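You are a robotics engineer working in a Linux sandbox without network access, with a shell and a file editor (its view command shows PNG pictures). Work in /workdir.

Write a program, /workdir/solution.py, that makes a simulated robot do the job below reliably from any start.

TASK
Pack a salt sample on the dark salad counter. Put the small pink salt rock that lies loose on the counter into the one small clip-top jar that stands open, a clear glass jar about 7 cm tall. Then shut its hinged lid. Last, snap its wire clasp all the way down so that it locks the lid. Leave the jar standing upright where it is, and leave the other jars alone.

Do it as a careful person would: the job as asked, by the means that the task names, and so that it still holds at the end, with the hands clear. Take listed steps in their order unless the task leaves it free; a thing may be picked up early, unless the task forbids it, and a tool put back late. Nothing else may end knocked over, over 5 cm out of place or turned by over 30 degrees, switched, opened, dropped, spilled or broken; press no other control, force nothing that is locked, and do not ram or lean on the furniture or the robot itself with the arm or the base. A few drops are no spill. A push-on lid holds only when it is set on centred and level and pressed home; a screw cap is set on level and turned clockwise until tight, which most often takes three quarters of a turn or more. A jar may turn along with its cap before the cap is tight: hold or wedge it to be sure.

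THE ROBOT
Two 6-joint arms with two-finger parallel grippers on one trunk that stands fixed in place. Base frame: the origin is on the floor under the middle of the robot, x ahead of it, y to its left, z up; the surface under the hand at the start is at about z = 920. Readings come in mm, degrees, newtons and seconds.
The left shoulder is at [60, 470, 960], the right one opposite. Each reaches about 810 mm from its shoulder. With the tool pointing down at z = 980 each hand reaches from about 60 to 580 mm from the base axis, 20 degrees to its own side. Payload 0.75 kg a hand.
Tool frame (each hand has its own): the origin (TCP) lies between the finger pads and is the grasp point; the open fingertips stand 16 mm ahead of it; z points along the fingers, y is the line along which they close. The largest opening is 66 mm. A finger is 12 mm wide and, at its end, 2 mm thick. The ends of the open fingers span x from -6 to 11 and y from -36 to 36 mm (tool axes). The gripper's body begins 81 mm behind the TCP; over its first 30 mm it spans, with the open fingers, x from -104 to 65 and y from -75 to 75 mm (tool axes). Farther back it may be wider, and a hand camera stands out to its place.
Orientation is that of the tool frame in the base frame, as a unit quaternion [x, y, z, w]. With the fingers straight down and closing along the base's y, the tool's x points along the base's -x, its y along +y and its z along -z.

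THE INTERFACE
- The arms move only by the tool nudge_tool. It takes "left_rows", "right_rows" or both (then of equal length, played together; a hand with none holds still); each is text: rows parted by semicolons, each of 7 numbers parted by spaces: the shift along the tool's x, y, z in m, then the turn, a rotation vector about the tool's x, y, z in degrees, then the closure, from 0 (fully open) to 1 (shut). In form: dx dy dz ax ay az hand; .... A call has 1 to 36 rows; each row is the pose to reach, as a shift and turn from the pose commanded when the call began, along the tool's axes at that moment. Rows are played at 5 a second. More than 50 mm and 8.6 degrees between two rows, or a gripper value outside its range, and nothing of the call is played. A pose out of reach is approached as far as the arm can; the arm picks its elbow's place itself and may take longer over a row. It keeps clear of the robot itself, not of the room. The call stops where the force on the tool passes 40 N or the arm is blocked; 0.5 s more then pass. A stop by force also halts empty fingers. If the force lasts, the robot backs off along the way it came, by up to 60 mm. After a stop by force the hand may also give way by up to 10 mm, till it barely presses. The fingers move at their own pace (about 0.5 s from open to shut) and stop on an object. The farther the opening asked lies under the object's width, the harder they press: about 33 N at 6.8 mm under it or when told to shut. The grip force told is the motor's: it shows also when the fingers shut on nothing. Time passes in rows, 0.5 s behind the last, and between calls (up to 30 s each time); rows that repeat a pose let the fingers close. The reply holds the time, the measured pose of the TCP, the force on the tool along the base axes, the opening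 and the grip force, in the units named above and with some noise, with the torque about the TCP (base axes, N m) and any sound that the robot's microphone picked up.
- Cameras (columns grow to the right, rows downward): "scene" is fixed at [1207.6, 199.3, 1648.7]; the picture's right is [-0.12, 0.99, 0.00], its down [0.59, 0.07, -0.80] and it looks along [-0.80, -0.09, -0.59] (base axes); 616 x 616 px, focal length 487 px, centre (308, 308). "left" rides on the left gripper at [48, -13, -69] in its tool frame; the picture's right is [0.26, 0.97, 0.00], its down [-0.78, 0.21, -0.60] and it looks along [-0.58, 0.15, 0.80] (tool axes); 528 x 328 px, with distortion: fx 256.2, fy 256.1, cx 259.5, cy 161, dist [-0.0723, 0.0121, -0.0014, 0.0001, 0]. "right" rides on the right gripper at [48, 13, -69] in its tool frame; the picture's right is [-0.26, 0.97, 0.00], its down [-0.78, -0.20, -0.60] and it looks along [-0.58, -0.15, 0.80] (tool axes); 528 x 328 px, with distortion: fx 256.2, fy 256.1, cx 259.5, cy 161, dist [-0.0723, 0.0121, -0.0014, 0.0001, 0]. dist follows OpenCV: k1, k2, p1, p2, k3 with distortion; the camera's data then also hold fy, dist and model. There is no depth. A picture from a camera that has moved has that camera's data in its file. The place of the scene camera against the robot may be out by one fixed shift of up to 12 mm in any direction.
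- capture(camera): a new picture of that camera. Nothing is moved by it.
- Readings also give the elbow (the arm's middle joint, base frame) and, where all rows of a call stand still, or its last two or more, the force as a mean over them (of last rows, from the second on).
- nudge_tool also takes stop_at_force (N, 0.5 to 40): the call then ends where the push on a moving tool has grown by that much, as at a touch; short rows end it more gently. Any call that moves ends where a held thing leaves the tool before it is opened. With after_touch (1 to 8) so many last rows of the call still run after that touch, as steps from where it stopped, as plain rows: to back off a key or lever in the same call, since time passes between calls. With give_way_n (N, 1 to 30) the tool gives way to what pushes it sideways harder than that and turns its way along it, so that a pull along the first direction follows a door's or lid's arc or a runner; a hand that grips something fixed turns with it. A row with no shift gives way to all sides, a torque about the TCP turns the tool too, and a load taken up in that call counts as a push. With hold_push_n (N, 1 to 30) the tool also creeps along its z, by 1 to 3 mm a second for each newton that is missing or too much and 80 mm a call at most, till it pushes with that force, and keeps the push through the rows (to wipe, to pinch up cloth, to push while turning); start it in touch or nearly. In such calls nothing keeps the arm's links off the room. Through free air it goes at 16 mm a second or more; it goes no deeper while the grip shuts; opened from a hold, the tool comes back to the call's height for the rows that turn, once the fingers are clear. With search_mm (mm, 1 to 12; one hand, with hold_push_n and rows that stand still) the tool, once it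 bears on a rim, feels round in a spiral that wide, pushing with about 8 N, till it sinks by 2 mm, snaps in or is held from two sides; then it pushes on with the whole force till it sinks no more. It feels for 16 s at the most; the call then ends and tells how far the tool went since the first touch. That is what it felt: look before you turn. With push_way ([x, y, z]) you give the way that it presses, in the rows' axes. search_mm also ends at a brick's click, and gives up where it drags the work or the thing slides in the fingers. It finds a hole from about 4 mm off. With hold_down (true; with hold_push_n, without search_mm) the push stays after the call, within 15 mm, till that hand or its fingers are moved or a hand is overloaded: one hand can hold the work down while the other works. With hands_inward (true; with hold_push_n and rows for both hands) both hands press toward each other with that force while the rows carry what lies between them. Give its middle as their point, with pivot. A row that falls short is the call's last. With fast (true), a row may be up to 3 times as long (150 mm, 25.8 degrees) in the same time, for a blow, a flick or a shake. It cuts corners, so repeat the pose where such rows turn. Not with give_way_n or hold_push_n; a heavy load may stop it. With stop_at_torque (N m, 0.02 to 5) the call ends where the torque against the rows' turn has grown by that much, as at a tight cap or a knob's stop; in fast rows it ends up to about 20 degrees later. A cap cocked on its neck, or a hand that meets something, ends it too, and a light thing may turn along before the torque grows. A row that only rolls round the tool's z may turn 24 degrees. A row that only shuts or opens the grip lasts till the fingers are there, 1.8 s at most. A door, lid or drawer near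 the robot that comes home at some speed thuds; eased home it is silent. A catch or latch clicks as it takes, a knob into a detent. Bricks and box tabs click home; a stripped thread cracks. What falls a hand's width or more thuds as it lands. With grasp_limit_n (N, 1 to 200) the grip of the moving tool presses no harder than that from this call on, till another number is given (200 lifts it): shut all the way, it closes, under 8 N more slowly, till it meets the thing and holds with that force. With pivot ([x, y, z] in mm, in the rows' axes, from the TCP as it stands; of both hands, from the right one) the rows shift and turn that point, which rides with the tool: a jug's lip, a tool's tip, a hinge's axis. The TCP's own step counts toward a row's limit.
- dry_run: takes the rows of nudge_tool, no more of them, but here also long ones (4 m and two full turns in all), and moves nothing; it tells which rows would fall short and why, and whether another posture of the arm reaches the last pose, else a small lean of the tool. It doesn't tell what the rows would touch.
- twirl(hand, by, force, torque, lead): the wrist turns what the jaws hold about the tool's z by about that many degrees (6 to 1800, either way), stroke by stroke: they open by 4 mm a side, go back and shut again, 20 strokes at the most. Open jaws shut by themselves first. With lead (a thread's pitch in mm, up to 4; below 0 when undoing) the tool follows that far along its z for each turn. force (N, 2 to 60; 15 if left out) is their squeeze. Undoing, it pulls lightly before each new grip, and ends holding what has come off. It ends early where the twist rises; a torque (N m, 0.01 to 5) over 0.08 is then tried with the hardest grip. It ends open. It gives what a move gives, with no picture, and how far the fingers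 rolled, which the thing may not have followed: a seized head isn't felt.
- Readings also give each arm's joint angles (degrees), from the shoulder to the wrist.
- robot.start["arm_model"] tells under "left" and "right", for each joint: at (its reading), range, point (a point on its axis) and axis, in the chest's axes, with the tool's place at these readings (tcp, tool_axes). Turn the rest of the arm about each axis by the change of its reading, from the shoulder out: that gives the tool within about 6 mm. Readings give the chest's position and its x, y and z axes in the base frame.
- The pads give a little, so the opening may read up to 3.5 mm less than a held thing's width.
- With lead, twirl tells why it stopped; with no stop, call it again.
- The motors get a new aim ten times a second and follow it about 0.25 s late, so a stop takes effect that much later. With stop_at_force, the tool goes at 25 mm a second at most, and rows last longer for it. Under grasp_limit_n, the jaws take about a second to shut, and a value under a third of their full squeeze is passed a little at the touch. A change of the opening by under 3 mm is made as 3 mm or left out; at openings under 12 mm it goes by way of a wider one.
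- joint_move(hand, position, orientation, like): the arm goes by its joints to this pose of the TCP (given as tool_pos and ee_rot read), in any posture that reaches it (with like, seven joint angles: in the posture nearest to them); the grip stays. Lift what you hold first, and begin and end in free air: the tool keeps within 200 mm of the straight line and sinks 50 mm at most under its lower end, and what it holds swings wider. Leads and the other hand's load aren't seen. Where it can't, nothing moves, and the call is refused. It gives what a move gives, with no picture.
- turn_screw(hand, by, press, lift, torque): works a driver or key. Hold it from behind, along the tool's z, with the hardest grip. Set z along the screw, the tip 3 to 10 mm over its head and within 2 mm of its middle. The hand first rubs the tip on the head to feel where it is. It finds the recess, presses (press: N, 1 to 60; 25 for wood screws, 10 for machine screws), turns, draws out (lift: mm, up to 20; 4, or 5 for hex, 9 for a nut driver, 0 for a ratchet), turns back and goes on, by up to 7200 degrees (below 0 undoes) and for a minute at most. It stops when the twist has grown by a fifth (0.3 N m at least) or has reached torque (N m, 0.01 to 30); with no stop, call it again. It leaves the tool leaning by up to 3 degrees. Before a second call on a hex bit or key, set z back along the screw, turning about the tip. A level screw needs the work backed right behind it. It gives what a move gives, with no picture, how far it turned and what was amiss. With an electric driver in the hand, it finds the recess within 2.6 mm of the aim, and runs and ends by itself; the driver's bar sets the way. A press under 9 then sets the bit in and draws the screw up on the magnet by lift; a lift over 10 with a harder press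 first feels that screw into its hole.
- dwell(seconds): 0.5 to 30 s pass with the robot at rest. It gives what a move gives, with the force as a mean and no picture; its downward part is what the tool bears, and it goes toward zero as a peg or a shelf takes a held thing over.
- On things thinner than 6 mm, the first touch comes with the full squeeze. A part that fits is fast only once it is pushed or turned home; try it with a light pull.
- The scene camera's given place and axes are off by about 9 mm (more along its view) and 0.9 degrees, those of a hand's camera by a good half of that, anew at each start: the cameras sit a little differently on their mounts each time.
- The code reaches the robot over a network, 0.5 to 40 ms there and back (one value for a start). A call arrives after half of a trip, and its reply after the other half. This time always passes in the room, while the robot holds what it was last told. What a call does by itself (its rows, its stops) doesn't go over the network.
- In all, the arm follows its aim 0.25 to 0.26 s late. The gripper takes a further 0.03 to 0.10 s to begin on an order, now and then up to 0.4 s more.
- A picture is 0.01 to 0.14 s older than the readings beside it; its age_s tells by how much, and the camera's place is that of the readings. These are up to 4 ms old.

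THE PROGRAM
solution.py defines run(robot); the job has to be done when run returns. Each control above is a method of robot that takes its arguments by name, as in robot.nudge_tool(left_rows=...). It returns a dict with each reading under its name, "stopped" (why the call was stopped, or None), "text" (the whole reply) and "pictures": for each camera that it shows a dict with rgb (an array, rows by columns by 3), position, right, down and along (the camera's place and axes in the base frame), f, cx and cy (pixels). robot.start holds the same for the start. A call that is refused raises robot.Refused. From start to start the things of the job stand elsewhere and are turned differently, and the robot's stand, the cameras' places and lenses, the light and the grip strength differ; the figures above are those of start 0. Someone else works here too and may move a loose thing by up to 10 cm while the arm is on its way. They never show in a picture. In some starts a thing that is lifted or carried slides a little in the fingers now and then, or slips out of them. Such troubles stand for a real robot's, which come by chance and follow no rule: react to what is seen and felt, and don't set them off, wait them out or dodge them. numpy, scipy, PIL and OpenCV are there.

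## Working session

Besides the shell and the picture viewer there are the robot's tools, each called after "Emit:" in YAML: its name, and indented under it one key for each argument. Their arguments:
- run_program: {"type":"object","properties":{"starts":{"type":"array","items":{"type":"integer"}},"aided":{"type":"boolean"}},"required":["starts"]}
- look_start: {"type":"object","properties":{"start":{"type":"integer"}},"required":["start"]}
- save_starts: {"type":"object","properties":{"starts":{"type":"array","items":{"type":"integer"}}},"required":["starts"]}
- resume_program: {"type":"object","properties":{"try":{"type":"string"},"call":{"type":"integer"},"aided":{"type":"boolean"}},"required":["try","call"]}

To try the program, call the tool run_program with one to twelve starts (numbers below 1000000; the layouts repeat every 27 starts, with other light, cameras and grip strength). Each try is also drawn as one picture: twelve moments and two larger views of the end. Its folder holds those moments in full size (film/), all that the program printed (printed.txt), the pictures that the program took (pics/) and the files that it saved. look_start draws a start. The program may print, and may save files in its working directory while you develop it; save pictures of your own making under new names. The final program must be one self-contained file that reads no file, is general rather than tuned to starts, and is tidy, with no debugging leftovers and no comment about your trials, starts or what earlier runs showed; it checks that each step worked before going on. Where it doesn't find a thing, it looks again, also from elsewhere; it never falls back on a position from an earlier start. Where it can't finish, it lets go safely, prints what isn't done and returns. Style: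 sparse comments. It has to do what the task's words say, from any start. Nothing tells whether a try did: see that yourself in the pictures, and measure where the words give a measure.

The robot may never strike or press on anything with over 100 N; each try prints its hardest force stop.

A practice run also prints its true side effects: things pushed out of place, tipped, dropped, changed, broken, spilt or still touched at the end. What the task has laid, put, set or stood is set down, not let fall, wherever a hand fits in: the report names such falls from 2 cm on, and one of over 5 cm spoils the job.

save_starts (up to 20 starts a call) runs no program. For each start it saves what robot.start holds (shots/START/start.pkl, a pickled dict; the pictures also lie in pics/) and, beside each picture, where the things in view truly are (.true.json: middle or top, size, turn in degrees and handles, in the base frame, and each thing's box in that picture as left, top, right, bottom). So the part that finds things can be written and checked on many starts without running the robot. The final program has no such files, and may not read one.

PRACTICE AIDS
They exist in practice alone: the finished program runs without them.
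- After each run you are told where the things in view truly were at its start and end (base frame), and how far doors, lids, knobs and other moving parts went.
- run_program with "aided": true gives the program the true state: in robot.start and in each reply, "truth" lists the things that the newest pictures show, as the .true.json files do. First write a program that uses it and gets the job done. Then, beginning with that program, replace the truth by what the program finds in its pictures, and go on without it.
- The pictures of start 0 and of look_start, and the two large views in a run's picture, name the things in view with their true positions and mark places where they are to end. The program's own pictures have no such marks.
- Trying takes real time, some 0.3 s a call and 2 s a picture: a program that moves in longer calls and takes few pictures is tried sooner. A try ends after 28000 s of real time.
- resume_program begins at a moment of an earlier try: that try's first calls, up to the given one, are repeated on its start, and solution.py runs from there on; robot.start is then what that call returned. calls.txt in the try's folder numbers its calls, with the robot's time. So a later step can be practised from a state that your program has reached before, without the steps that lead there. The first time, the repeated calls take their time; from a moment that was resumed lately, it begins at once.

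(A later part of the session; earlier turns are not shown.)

```bash
cd /workdir && wc -l dev/src/*.py && cat dev/build.sh && ls runs | tail -30
```

```text
  110 dev/src/1_geometry.py
  337 dev/src/2_vision.py
  119 dev/src/3_belief.py
  243 dev/src/4_arm.py
  309 dev/src/5_cell.py
  457 dev/src/6_job.py
 1575 total
cd /workdir
if [ "$1" = debug ]; then cat dev/src/*.py dev/debug.py > solution.py; else cat dev/src/*.py | grep -v '#DBG' > solution.py; fi
python -c "import ast;ast.parse(open('/workdir/solution.py').read())"
016_start2
018_start2
019_start2
020_start2
021_start2
022_start11
023_start11
024_start11
025_start17
025_start21
026_start17
026_start21
026_start9
027_start12
027_start13
027_start2
027_start23
027_start39
028_start2
028_start23
028_start38
028_start54
028_start55
028_start57
028_start58
028_start59
028_start60
028_start61
028_start62
028_start64
```

```bash
cd /workdir && cat dev/src/4_arm.py dev/src/5_cell.py
```

```text
STIFFNESS = np.array([100., 265., 227., 100., 75., 25.]) * 1000 * np.radians(1) ** 2
JOINT_LOW, JOINT_HIGH = np.array([-120, -70, 23, -165, 15, -165]), np.array([120, 67, 160, 165, 122, 165])
STRETCHED = 60.
JOINT_EASE = np.array([10, 5, 25, 70, 12, 20])


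def box_points(low, high):
    points = grid(*[np.linspace(a, b, int((b - a) / 20) + 2) for a, b in zip(low, high)])
    return points[((points == low) | (points == high)).any(1)]


CAMERA_BRACKET = box_points([-112, -25, -155], [-35, 25, -100])
HAND_BODY = np.vstack([CAMERA_BRACKET, box_points([-35, -75, -140], [35, 75, -97]),
                       box_points([35, -30, -125], [63, 30, -88]), box_points([-38, -38, -240], [38, 38, -140])])
HELD_ROCK = np.array([d / norm(d) * (ROCK_RADIUS + 3) for d in grid(*[[-1, 0, 1]] * 3) if d.any()]) - 3 * UP


def finger_points(opening):
    """Points on the two fingers in tool axes, measured from between their tips."""
    depth = np.array([0., 4, 8, 12, 16, 20, 25, 31, 38, 46, 55, 66, 80, 97])
    inner, outer = opening / 2 + .1 * depth, opening / 2 + 2.5 + .52 * np.minimum(depth, 60)
    back, front = -4.8 - .35 * depth, 4.7 + .19 * depth
    section = [(back, inner), (0 * depth, inner), (front, inner), (front, (inner + outer) / 2), (front, outer),
               (0 * depth, outer), (-front, outer), ((back - front) / 2, (inner + outer) / 2)]
    finger = np.vstack([np.c_[x, y, -depth] for x, y in section])
    return np.vstack([finger, finger * MIRROR])


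def at(pose, points):
    return pose[0] + points @ pose[1].T


def backed(pose, distance):
    return pose[0] - pose[1][:, 2] * distance, pose[1]


def raised(pose, height):
    return pose[0] + UP * height, pose[1]


def between(start, end, spacing):
    turn = to_rotvec(start[1].T @ end[1])
    count = int(max(norm(end[0] - start[0]) / spacing, norm(turn) / 5)) + 1
    return [(start[0] + (end[0] - start[0]) * t, start[1] @ from_rotvec(turn * t))
            for t in np.arange(1, count + 1) / count]


def strain(q):
    """The cost of a posture near the joints' limits; infinite beyond them."""
    if q is None:
        return np.inf
    slack = np.minimum(q - JOINT_LOW, JOINT_HIGH - q)
    return np.inf if slack.min() < 0 else float(np.sum(np.maximum(1 - slack / JOINT_EASE, 0) ** 2 * [1, 1, 3, 1, 1, 1]))


def lag(q, way):
    """How far friction and weight leave the joints from their aim, by the way they last turned."""
    load = np.sin(np.radians(q[1] + CRANK))
    forward = np.array([-.15, .1 + .45 * load, 0, -.15, -.15, -.2])
    backward = np.array([.15, 1.45 + 1.7 * load, .85, .15, .3, .2])
    return (forward * (1 + way) + backward * (1 - way)) / 2


class Arm(Linkage):
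    """One arm, driven in true joint angles as the belief has them."""

    def __init__(self, robot, side):
        super().__init__(side)
        self.robot = robot
        self.belief = None
        self.clicked = False
        self.read(robot.start)
        self.command = self.reported
        self.opening = WIDE
        self.holding = False
        self.parked = False
        self.goal, self.way, self.bias = self.reading, np.zeros(6), np.zeros(6)
        self.pictures = [robot.start['pictures'][side]]
        view, (tip, axes) = View(self.pictures[0]), self.reported
        self.mount = self.given_mount = TIP + (view.place - tip) @ axes, axes.T @ view.axes
        self.sightings = []

    def read(self, reply):
        self.reply = reply
        self.clicked |= 'click' in reply['text']
        axes = Rotation.from_quat(reply[f'{self.side}_ee_rot']).as_matrix()
        self.reported = reply[f'{self.side}_tool_pos'] + axes @ TIP, axes
        self.width = reply[f'{self.side}_grip_width']
        joints = np.delete(reply[f'{self.side}_joint angles'], 2) * [-self.hand, 1, 1, -self.hand, 1, -self.hand]
        exact = self.inverse(*self.reported)
        self.reading = exact if exact is not None and abs(exact - joints).max() < .4 else joints

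    @property
    def offsets(self):
        return self.belief.mean[self.slots]

    @property
    def joints(self):
        return self.reading + self.offsets

    @property
    def pose(self):
        return self.forward(self.joints)

    def camera(self, q):
        tip, axes = self.forward(q)
        return tip + axes @ (self.mount[0] - TIP), axes @ self.mount[1]

    def rest_at(self, command):
        self.command = command
        self.goal, self.way, self.bias = self.reading, np.zeros(6), np.zeros(6)

    def take_over(self):
        """Rows are relative to the commanded pose, so begin with an absolute command."""
        tip, axes = self.forward(self.reading - [0, 3, 0, 0, 0, 0])
        try:
            self.read(self.robot.joint_move(hand=self.side, position=(tip - axes @ TIP).tolist(),
                                            orientation=Rotation.from_matrix(axes).as_quat().tolist(),
                                            like=list(self.reply[f'{self.side}_joint angles'])))
            self.rest_at(self.reported if self.reply['stopped'] else (tip, axes))
        except self.robot.Refused:
            self.rest_at(self.command)

    def send(self, poses, openings):
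        for first in range(0, len(poses), 36):
            tip, axes = self.command
            rows = []
            for pose, opening in zip(poses[first:first + 36], openings[first:]):
                shift = (pose[0] - pose[1] @ TIP - tip + axes @ TIP) @ axes / 1000
                closure = np.clip(1 - opening / WIDE, 0, 1)
                rows.append(' '.join(f'{v:.6f}' for v in (*shift, *to_rotvec(axes.T @ pose[1]), closure)))
            self.read(self.robot.nudge_tool(**{f'{self.side}_rows': '; '.join(rows)}))
            self.command = poses[first + len(rows) - 1]
            if self.reply['stopped']:
                self.rest_at(self.reported)
                raise (ForceStop if 'force' in self.reply['stopped'] else Setback)(self.reply['stopped'])

    def play(self, path, opening=None, rest=1):
        """Play postures, one a row, aiming off by the joints' lag; the opening changes evenly."""
        poses, last = [], self.command
        for q in np.asarray(path) - self.offsets:
            turn = q - self.goal
            self.way = self.way + (np.sign(turn) - self.way) * np.minimum(abs(turn) / .2, 1)
            self.goal = q
            pose = self.forward(q - lag(q, self.way) - self.bias)
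            step = pose[0] - last[0] - (pose[1] - last[1]) @ TIP
            short = norm(step) < 49 and norm(to_rotvec(last[1].T @ pose[1])) < 8.5
            poses += [pose] if short else between(last, pose, 40)
            last = pose
        opening = self.opening if opening is None else opening
        openings = list(np.linspace(self.opening, opening, len(poses) + 1)[1:])
        self.opening = opening
        self.send(poses + [last] * rest, openings + [opening] * rest)

    def follow(self, path, opening=None, rest=1):
        """Play a path. Near full stretch friction alone can trip the force limit; then go on more slowly."""
        for tries_left in (2, 1, 0):
            try:
                return self.play(path, opening, rest)
            except ForceStop:
                if not tries_left or self.reading[2] > STRETCHED:
                    raise
                nearest = np.argmin([norm(self.forward(q)[0] - self.pose[0]) + norm(q - self.joints) for q in path])
                ahead = np.repeat(np.vstack([self.joints, path[nearest:]]), 2, 0)
                path = (ahead[1:-1] + ahead[2:]) / 2

    def solve(self, poses):
        path = [self.inverse(*pose) for pose in poses]
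        if any(q is None for q in path):
            raise Setback('a pose is out of reach')
        return path

    def glide(self, pose, spacing=10., opening=None):
        self.follow(self.solve(between(self.forward(self.goal + self.offsets), pose, spacing)), opening)

    def settle(self, pose, tolerance=1.3):
        """Glide to a pose in two stages, taking out the first one's error, then aim the wrist at it."""
        halfway = between(self.forward(self.goal + self.offsets), pose, 1.)
        self.glide(halfway[len(halfway) // 2], 7.)
        self.bias = self.bias + .7 * (self.reading - self.goal)
        self.glide(pose, 6.)
        for _ in range(2):
            tip, slope = jacobian(lambda q: self.forward(q)[0], self.joints)
            ease = np.array([.3, 0, 0, 1, 1, 0])
            slope = slope * ease
            step = slope.T @ np.linalg.solve(slope @ slope.T + np.eye(3), pose[0] - tip)
            if not tolerance < norm(slope @ step) < 8:
                return
            self.bias = self.bias - step * ease
            self.way = np.where(abs(step * ease) > .1, np.sign(step), self.way)
            self.follow([self.goal + self.offsets])

    def grip(self, opening, rows=3):
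        self.opening = min(opening, WIDE)
        self.send([self.command] * rows, [self.opening] * rows)

    def yielding(self, pose, point, force):
        """The posture to aim at so that this point of the hand presses with a force while the pose holds."""
        q = self.solve([pose])[0]
        local = (point - pose[0]) @ pose[1]
        return q + force @ jacobian(lambda v: at(self.forward(v), local), q)[1] / STIFFNESS

    def unhidden(self):
        """The pixels of the hand camera that the fingers and their load leave free."""
        view = View(self.pictures[0], self.mount[0] - TIP, self.mount[1])
        fingers = finger_points(self.width if self.holding else WIDE).reshape(2, -1, 3)
        for body in [f[f[:, 2] > -70] for f in fingers] + [HELD_ROCK] * self.holding:
            cv2.fillConvexPoly(view.clear, cv2.convexHull(view.project(body).astype(np.int32)), 0)
        return cv2.erode(view.clear, np.ones((7, 7), np.uint8))

    def view(self):
        picture = self.robot.capture(camera=self.side)['pictures'][self.side]
        if len(self.pictures) < 3 and self.width > WIDE - .6:
            self.pictures.append(picture)
            self.mount = locate_camera(self.pictures, *self.given_mount)
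        view = View(picture, *self.camera(self.joints))
        view.clear = self.unhidden()
        return view


def box_distance(points, half):
    beyond = abs(points) - half
    return norm(np.maximum(beyond, 0)) + np.minimum(beyond.max(-1), 0)


def radial(points):
    return np.stack([norm(points[..., :2]), points[..., 2]], -1)


def wall_distance(points):
    half = np.array([JAR_RADIUS - MOUTH_RADIUS, JAR_HEIGHT]) / 2
    return box_distance(radial(points) - [MOUTH_RADIUS, 0] - half, half)


def lid_distance(points, angle):
    return box_distance(radial((points - LID_PIVOT) @ ry(-angle) - [36, 0, 3.5]), [LID_RADIUS, 4.5])


def clasp_distance(points, angle):
    half = np.array([4, CLASP_WIDTH / 2, CLASP_LENGTH / 2])
    return box_distance((points - CLASP_PIVOT) @ ry(angle) - [3, 0, half[2]], half)


class Cell:
    """Both arms and what is known of the counter: moving about safely and looking."""

    def __init__(self, robot):
        self.robot = robot
        self.arms = [Arm(robot, 'left'), Arm(robot, 'right')]
        self.belief = Belief(self.arms)
        for arm in self.arms:
            arm.belief = self.belief
        self.arm = None
        self.lid, self.clasp = LID_OPEN, CLASP_OPEN
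        self.fit = None
        self.free_spots = {}
        self.views = deque(maxlen=10)

    def from_jar(self, pose, turn=0.):
        axes = rz(self.belief.yaw + turn)
        return self.belief.foot + axes @ pose[0], axes @ pose[1]

    def room(self, points):
        """The least distance of these points from the counter and the jar."""
        local = (points - self.belief.foot) @ rz(self.belief.yaw)
        return min(local[:, 2].min(), wall_distance(local).min(), lid_distance(local, self.lid).min(),
                   clasp_distance(local, self.clasp).min())

    def exposure(self, pose):
        """How far the hand reaches, low down, beyond the free counter around the jar and the rock."""
        points = at(pose, np.vstack([HAND_BODY[::5], np.zeros(3)])) - self.belief.foot * UP
        spots = [spot[:2] for spot in self.free_spots.values()]
        away = norm(points[:, None, :2] - np.linspace(spots[0], spots[-1], 6)).min(1) if spots else np.inf
        return max(np.minimum(away - 200, 250 - points[:, 2]).max(), 0)

    def body_fits(self, arm, q, margin=6.):
        pose = arm.forward(q)
        elbow, wrist, _ = arm.chain(q)
        links = np.vstack([np.linspace(elbow, wrist, 16)[:-2], np.linspace(arm.shoulder, elbow, 12)])
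        body = at(pose, HAND_BODY)
        return (self.room(body) > margin and norm(body[:len(CAMERA_BRACKET), None] - links).min() > 36
                and norm(body - arm.shoulder).min() > 120)

    def hand_room(self, arm, pose):
        return self.room(at(pose, np.vstack([finger_points(arm.width), finger_points(arm.opening), HELD_ROCK])))

    def effort(self, arm, poses):
        """The cost of going through these poses with this arm; infinite where it cannot."""
        path = []
        for pose in poses:
            path.append(arm.inverse(*pose))
            if strain(path[-1]) == np.inf:
                return np.inf
        if len(path) > 1 and abs(np.diff(path, axis=0)).max() > 70:
            return np.inf
        return max(map(strain, path)) + abs(path[0] - arm.joints).max() / 150

    def choose(self, options):
        """The cheapest of the options (cost, arm, poses, finish) that fits, as (cost, arm, plan).

        finish() does the slow part of planning; it gives a further cost and the plan, or None.
        """
        ranked = [(cost + self.effort(arm, poses), arm, poses, finish) for cost, arm, poses, finish in options]
        best = np.inf, None, None
        for cost, arm, poses, finish in sorted(ranked, key=lambda option: option[0]):
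            if cost >= best[0]:
                break
            cost += max(map(self.exposure, poses)) / 25
            if cost < best[0] and all(self.body_fits(arm, q) for q in arm.solve(poses)):
                extra, plan = finish() or (np.inf, None)
                if cost + extra < best[0]:
                    best = cost + extra, arm, plan
        return best

    def travel(self, arm, pose):
        """Go to a pose through free air, over the top where the direct way is too tight."""
        start, goal = arm.goal + arm.offsets, arm.solve([pose])[0]
        ends = [arm.forward(start), pose]
        margin = min(20, *[self.hand_room(arm, end) - 2 for end in ends])
        allowed = max(map(self.exposure, ends)) + 10
        best = np.inf, None
        for first, second in sorted(product((0, 6, 13, 22, 35), repeat=2), key=sum):
            corners = [start, start - [0, first, 0, 0, 0, 0], goal - [0, second, 0, 0, 0, 0], goal]
            path = np.vstack([np.linspace(a, b, int((abs(b - a) * [2, 2, 2, 1, 1, 1]).max() / 3) + 2)
                              for a, b in zip(corners, corners[1:])])
            poses = [arm.forward(q) for q in path]
            risk = (max(margin - min(self.hand_room(arm, p) for p in poses), 0) * 10
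                    + max(max(map(self.exposure, poses)) - allowed, 0))
            if risk < best[0]:
                risk += 20 * sum(not self.body_fits(arm, q, 4.) for q in path)
            if risk < best[0]:
                best = risk, path
            if risk == 0:
                break
        arm.bias = np.zeros(6)
        arm.follow(self.paced(arm, best[1]), rest=2)

    @staticmethod
    def paced(arm, path):
        """A path resampled into rows, with a gentle start and stop."""
        poses = [arm.forward(q) for q in path]
        steps = [max(norm(b[0] - a[0]) / (25 if arm.holding else 36), norm(to_rotvec(a[1].T @ b[1])) / 7.5)
                 for a, b in zip(poses, poses[1:])]
        along = np.r_[0, np.cumsum(np.maximum(steps, abs(np.diff(path, axis=0)).max(1) / 10) + 1e-6)]
        speeds = np.convolve(np.ones(int(along[-1]) + 1), np.ones(3))
        times = np.cumsum(speeds) / speeds.sum() * along[-1]
        return np.stack([np.interp(times, along, joint) for joint in path.T], 1)

    def park(self, arm):
        if not arm.parked:
            self.travel(arm, (arm.shoulder + [215, -40 * arm.hand, 250], pointing(-10 * arm.hand, 12)))
            arm.parked = True

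    def use(self, arm):
        for other in self.arms:
            if other is not arm:
                self.park(other)
        if arm.parked:
            arm.take_over()
        self.arm, arm.parked = arm, False

    def back_off(self):
        """Get the working hand out into free air after a setback."""
        arm = self.arm
        if arm is None or arm.parked:
            return
        try:
            if arm.holding and not self.still_holding(arm):
                arm.holding = False
            if not arm.holding:
                arm.grip(arm.width + 10)
            if self.hand_room(arm, arm.pose) < 15:
                out = [arm.inverse(*pose) for pose in between(arm.pose, raised(backed(arm.pose, 35), 15), 10)]
                arm.follow([q for q in out if q is not None] or [arm.joints - [0, 5, 0, 0, 0, 0]])
            if not arm.holding:
                arm.grip(WIDE)
        except Setback as setback:
            print(f'while backing off: {setback}')
        arm.take_over()

    @staticmethod
    def still_holding(arm):
        arm.grip(0, 2)
        return 17 < arm.width < 38

    def look(self, arm, points, earlier=(), wish=lambda sight: 0):
        """Take a view of the points, from elsewhere than the earlier camera poses."""
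        self.use(arm)
        if not arm.holding and arm.opening < WIDE:
            arm.grip(WIDE, 2)
        target = (points.min(0) + points.max(0)) / 2
        outward = heading(target - arm.shoulder)
        probe = View(arm.pictures[0])
        probe.clear = arm.unhidden()
        spots = [(0, -.38), (.45, -.35), (-.45, -.35)] if arm.holding else [(0, -.2)]
        turns = [pointing(outward + side, lean, side + roll) for roll in range(-180, 180, 30)
                 for lean, side in [(0, 0), *product((15, 30, 45, 58), (-90, -45, 0, 45, 90))]]

        def finish(pose):
            if self.hand_room(arm, pose) > 25:
                probe.place, probe.axes = at(pose, arm.mount[0] - TIP), pose[1] @ arm.mount[1]
                return 6 * (1 - probe.sees(points).mean()), pose

        options = []
        for axes, spot in product(turns, spots):
            sight = axes @ arm.mount[1] @ [*spot, 1] / norm([*spot, 1])
            slope = np.degrees(np.arcsin(-sight[2]))
            likeness = sum(max(1 - norm(to_rotvec(old.T @ axes @ arm.mount[1])) / 70, 0)
                           + .5 * max(1 - norm(old[:, 2] - axes @ arm.mount[1][:, 2]) / .6, 0) for old in earlier)
            for distance in (190, 230, 280, 350, 440) if slope > 25 else ():
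                pose = target - sight * distance - axes @ (arm.mount[0] - TIP), axes
                cost = (distance - 190) / 60 + ((slope - 58) / 20) ** 2 + 4 * likeness + wish(sight)
                options.append((cost, arm, [pose], partial(finish, pose)))
        _, _, pose = self.choose(options)
        if pose is None:
            return None
        self.travel(arm, pose)
        return self.remember(arm.view())

    def scene_view(self):
        return self.remember(View(self.robot.capture(camera='scene')['pictures']['scene']))

    def remember(self, view):
        self.views.append(copy(view))
        return view

    def survey(self):
        """Views of the whole counter: from the scene camera, then from both hands held high."""
        yield self.scene_view()
        for arm in self.arms:
            self.park(arm)
        yield self.scene_view()
        for arm, inward in product(self.arms, (-20, 20, 55)):
            self.use(arm)
            azimuth = -inward * arm.hand
            self.travel(arm, (arm.shoulder + rz(azimuth) @ [330, 0, 255], pointing(azimuth, 5)))
            yield arm.view()

    def sight_jar(self, arm, view):
        """Update the jar's place, lid and clasp from a hand's view; False where it does not show there."""
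        belief = self.belief
        doubt = belief.spread_of(belief.JAR[:2]).max() if len(arm.sightings) < 2 else 0
        ray = belief.foot + JAR_MIDDLE - view.place
        for reach, swing in ((min(30 + 2 * doubt, 80), 32), (135, 180)):
            span = np.arange(-reach, reach + 1, 3)
            feet = belief.foot + grid(span, span, [0] if arm.sightings else [-16, -8, 0, 8, 16]) @ [[1, 0, 0], [0, 1, 0], ray / ray[2]]
            fit = fit_jar(view, feet, belief.yaw + np.arange(-swing, swing, 4), self.lid, self.clasp, len(arm.sightings) > 1)
            if not (fit and fit.is_sure()):
                continue
            if not belief.see_jar(arm, fit, 5):
                before = belief.mean.copy(), belief.cov.copy()
                belief.expect_jar(fit.pose, fit.pose[5], 30)
                if not belief.see_jar(arm, fit, 5):
                    belief.mean, belief.cov = before
                    continue
            self.fit, self.lid, self.clasp = fit, fit.lid, fit.clasp
            self.free_spots['jar'] = belief.foot
            arm.sightings.append(view.axes)
            return True
        return False

    def confirm_jar(self, arm):
        """Whether the part of the jar that shows from here is where it is believed to be."""
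        belief = self.belief
        fit = JarFit(arm.view(), belief.mean[belief.JAR], self.lid, self.clasp, [10, 10, 4, 1, 1, 10, 2], (6, 3, 2))
        belief.loosen_jar(1.5)
        self.probe = fit  #DBG
        return fit.score > .42 and fit.share > .25 and belief.see_jar(arm, fit, 4)

    def look_at_jar(self, arm, wish=lambda sight: 0, earlier=()):
        """Look until this arm has seen the jar from enough sides to work on it precisely."""
        failed = []
        while len(failed) < 3:
            points = at(self.from_jar((np.zeros(3), np.eye(3))), jar_outline(self.lid, self.clasp)[0][::3, 0])
            view = self.look(arm, points, [*earlier, *failed] + arm.sightings * (len(arm.sightings) < 3), wish)
            if view is None:
                return False
            if not self.sight_jar(arm, view):
                failed.append(view.axes)
            elif len(arm.sightings) >= 3:
                return True
        return False

    def nearest_arm(self, place):
        return min(self.arms, key=lambda arm: norm(place[:2] - arm.shoulder[:2]))

    def find_jar(self):
        feet = grid(np.arange(200, 850, 3), np.arange(-800, 800, 3), [self.belief.foot[2]])
        if self.fit:
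            feet = feet[norm(feet - self.fit.guess[:3]) < 180]
        for view in self.survey():
            guesses = jar_candidates(view, feet, np.arange(0, 360, 8), self.lid, self.clasp, 8)
            fits = [JarFit(view, guess, self.lid, self.clasp, [20, 20, 5, 1, 1, 20, 1], (3, 2)) for guess in guesses]
            best = max(filter(JarFit.is_sure, fits), key=lambda fit: fit.merit, default=None)
            if best:
                self.belief.expect_jar(best.pose, best.pose[5], 25)
                self.free_spots['jar'] = self.belief.foot
                if self.look_at_jar(self.nearest_arm(best.pose)):
                    return
        raise Failure('the jar was not found')

    def check_jar(self, arm, wish=lambda sight: 0, earlier=()):
        self.belief.loosen_jar(6)
        if not self.look_at_jar(arm, wish, earlier):
            self.find_jar()
            raise Setback('the jar was not where it had stood')

    def ready(self, arm, wish=lambda sight: 0):
        """Whether this arm can go to work at once; if not, it looks at the jar first."""
        if arm is self.arm and len(arm.sightings) >= 3:
            return True
        self.check_jar(arm, wish)
        return False

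    def sight_rock(self, arm, view):
        belief = self.belief
        for merit, place in find_rocks(view, belief.foot[2]):
            if merit > ROCK_MERIT and norm(place - belief.rock) < 170:
                if not belief.see_rock(arm, view, place, 3.5):
                    belief.expect_rock(place, 30)
                    belief.see_rock(arm, view, place, np.inf)
                self.free_spots['rock'] = belief.rock
                return True
        return False

    def look_at_rock(self, arm):
        failed = []
        while len(failed) < 2:
            view = self.look(arm, self.belief.rock + 2 * HELD_ROCK, failed)
            if view is None:
                return False
            if self.sight_rock(arm, view):
                return True
            failed.append(view.axes)
        return False

    def find_rock(self):
        tried = []
        for view in self.survey():
            rocks = [(merit - max(norm(place - self.belief.foot) - 350, 0) / 500, place)
                     for merit, place in find_rocks(view, self.belief.foot[2])]
            for merit, place in sorted(rocks, key=lambda rock: -rock[0])[:2]:
                if merit > ROCK_MERIT and sum(norm(place - old) < 40 for old in tried) < 2:
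                    tried.append(place)
                    self.belief.expect_rock(place, 30)
                    self.free_spots['rock'] = place
                    if self.look_at_rock(self.nearest_arm(place)):
                        return True
                    del self.free_spots['rock']
        return False
```

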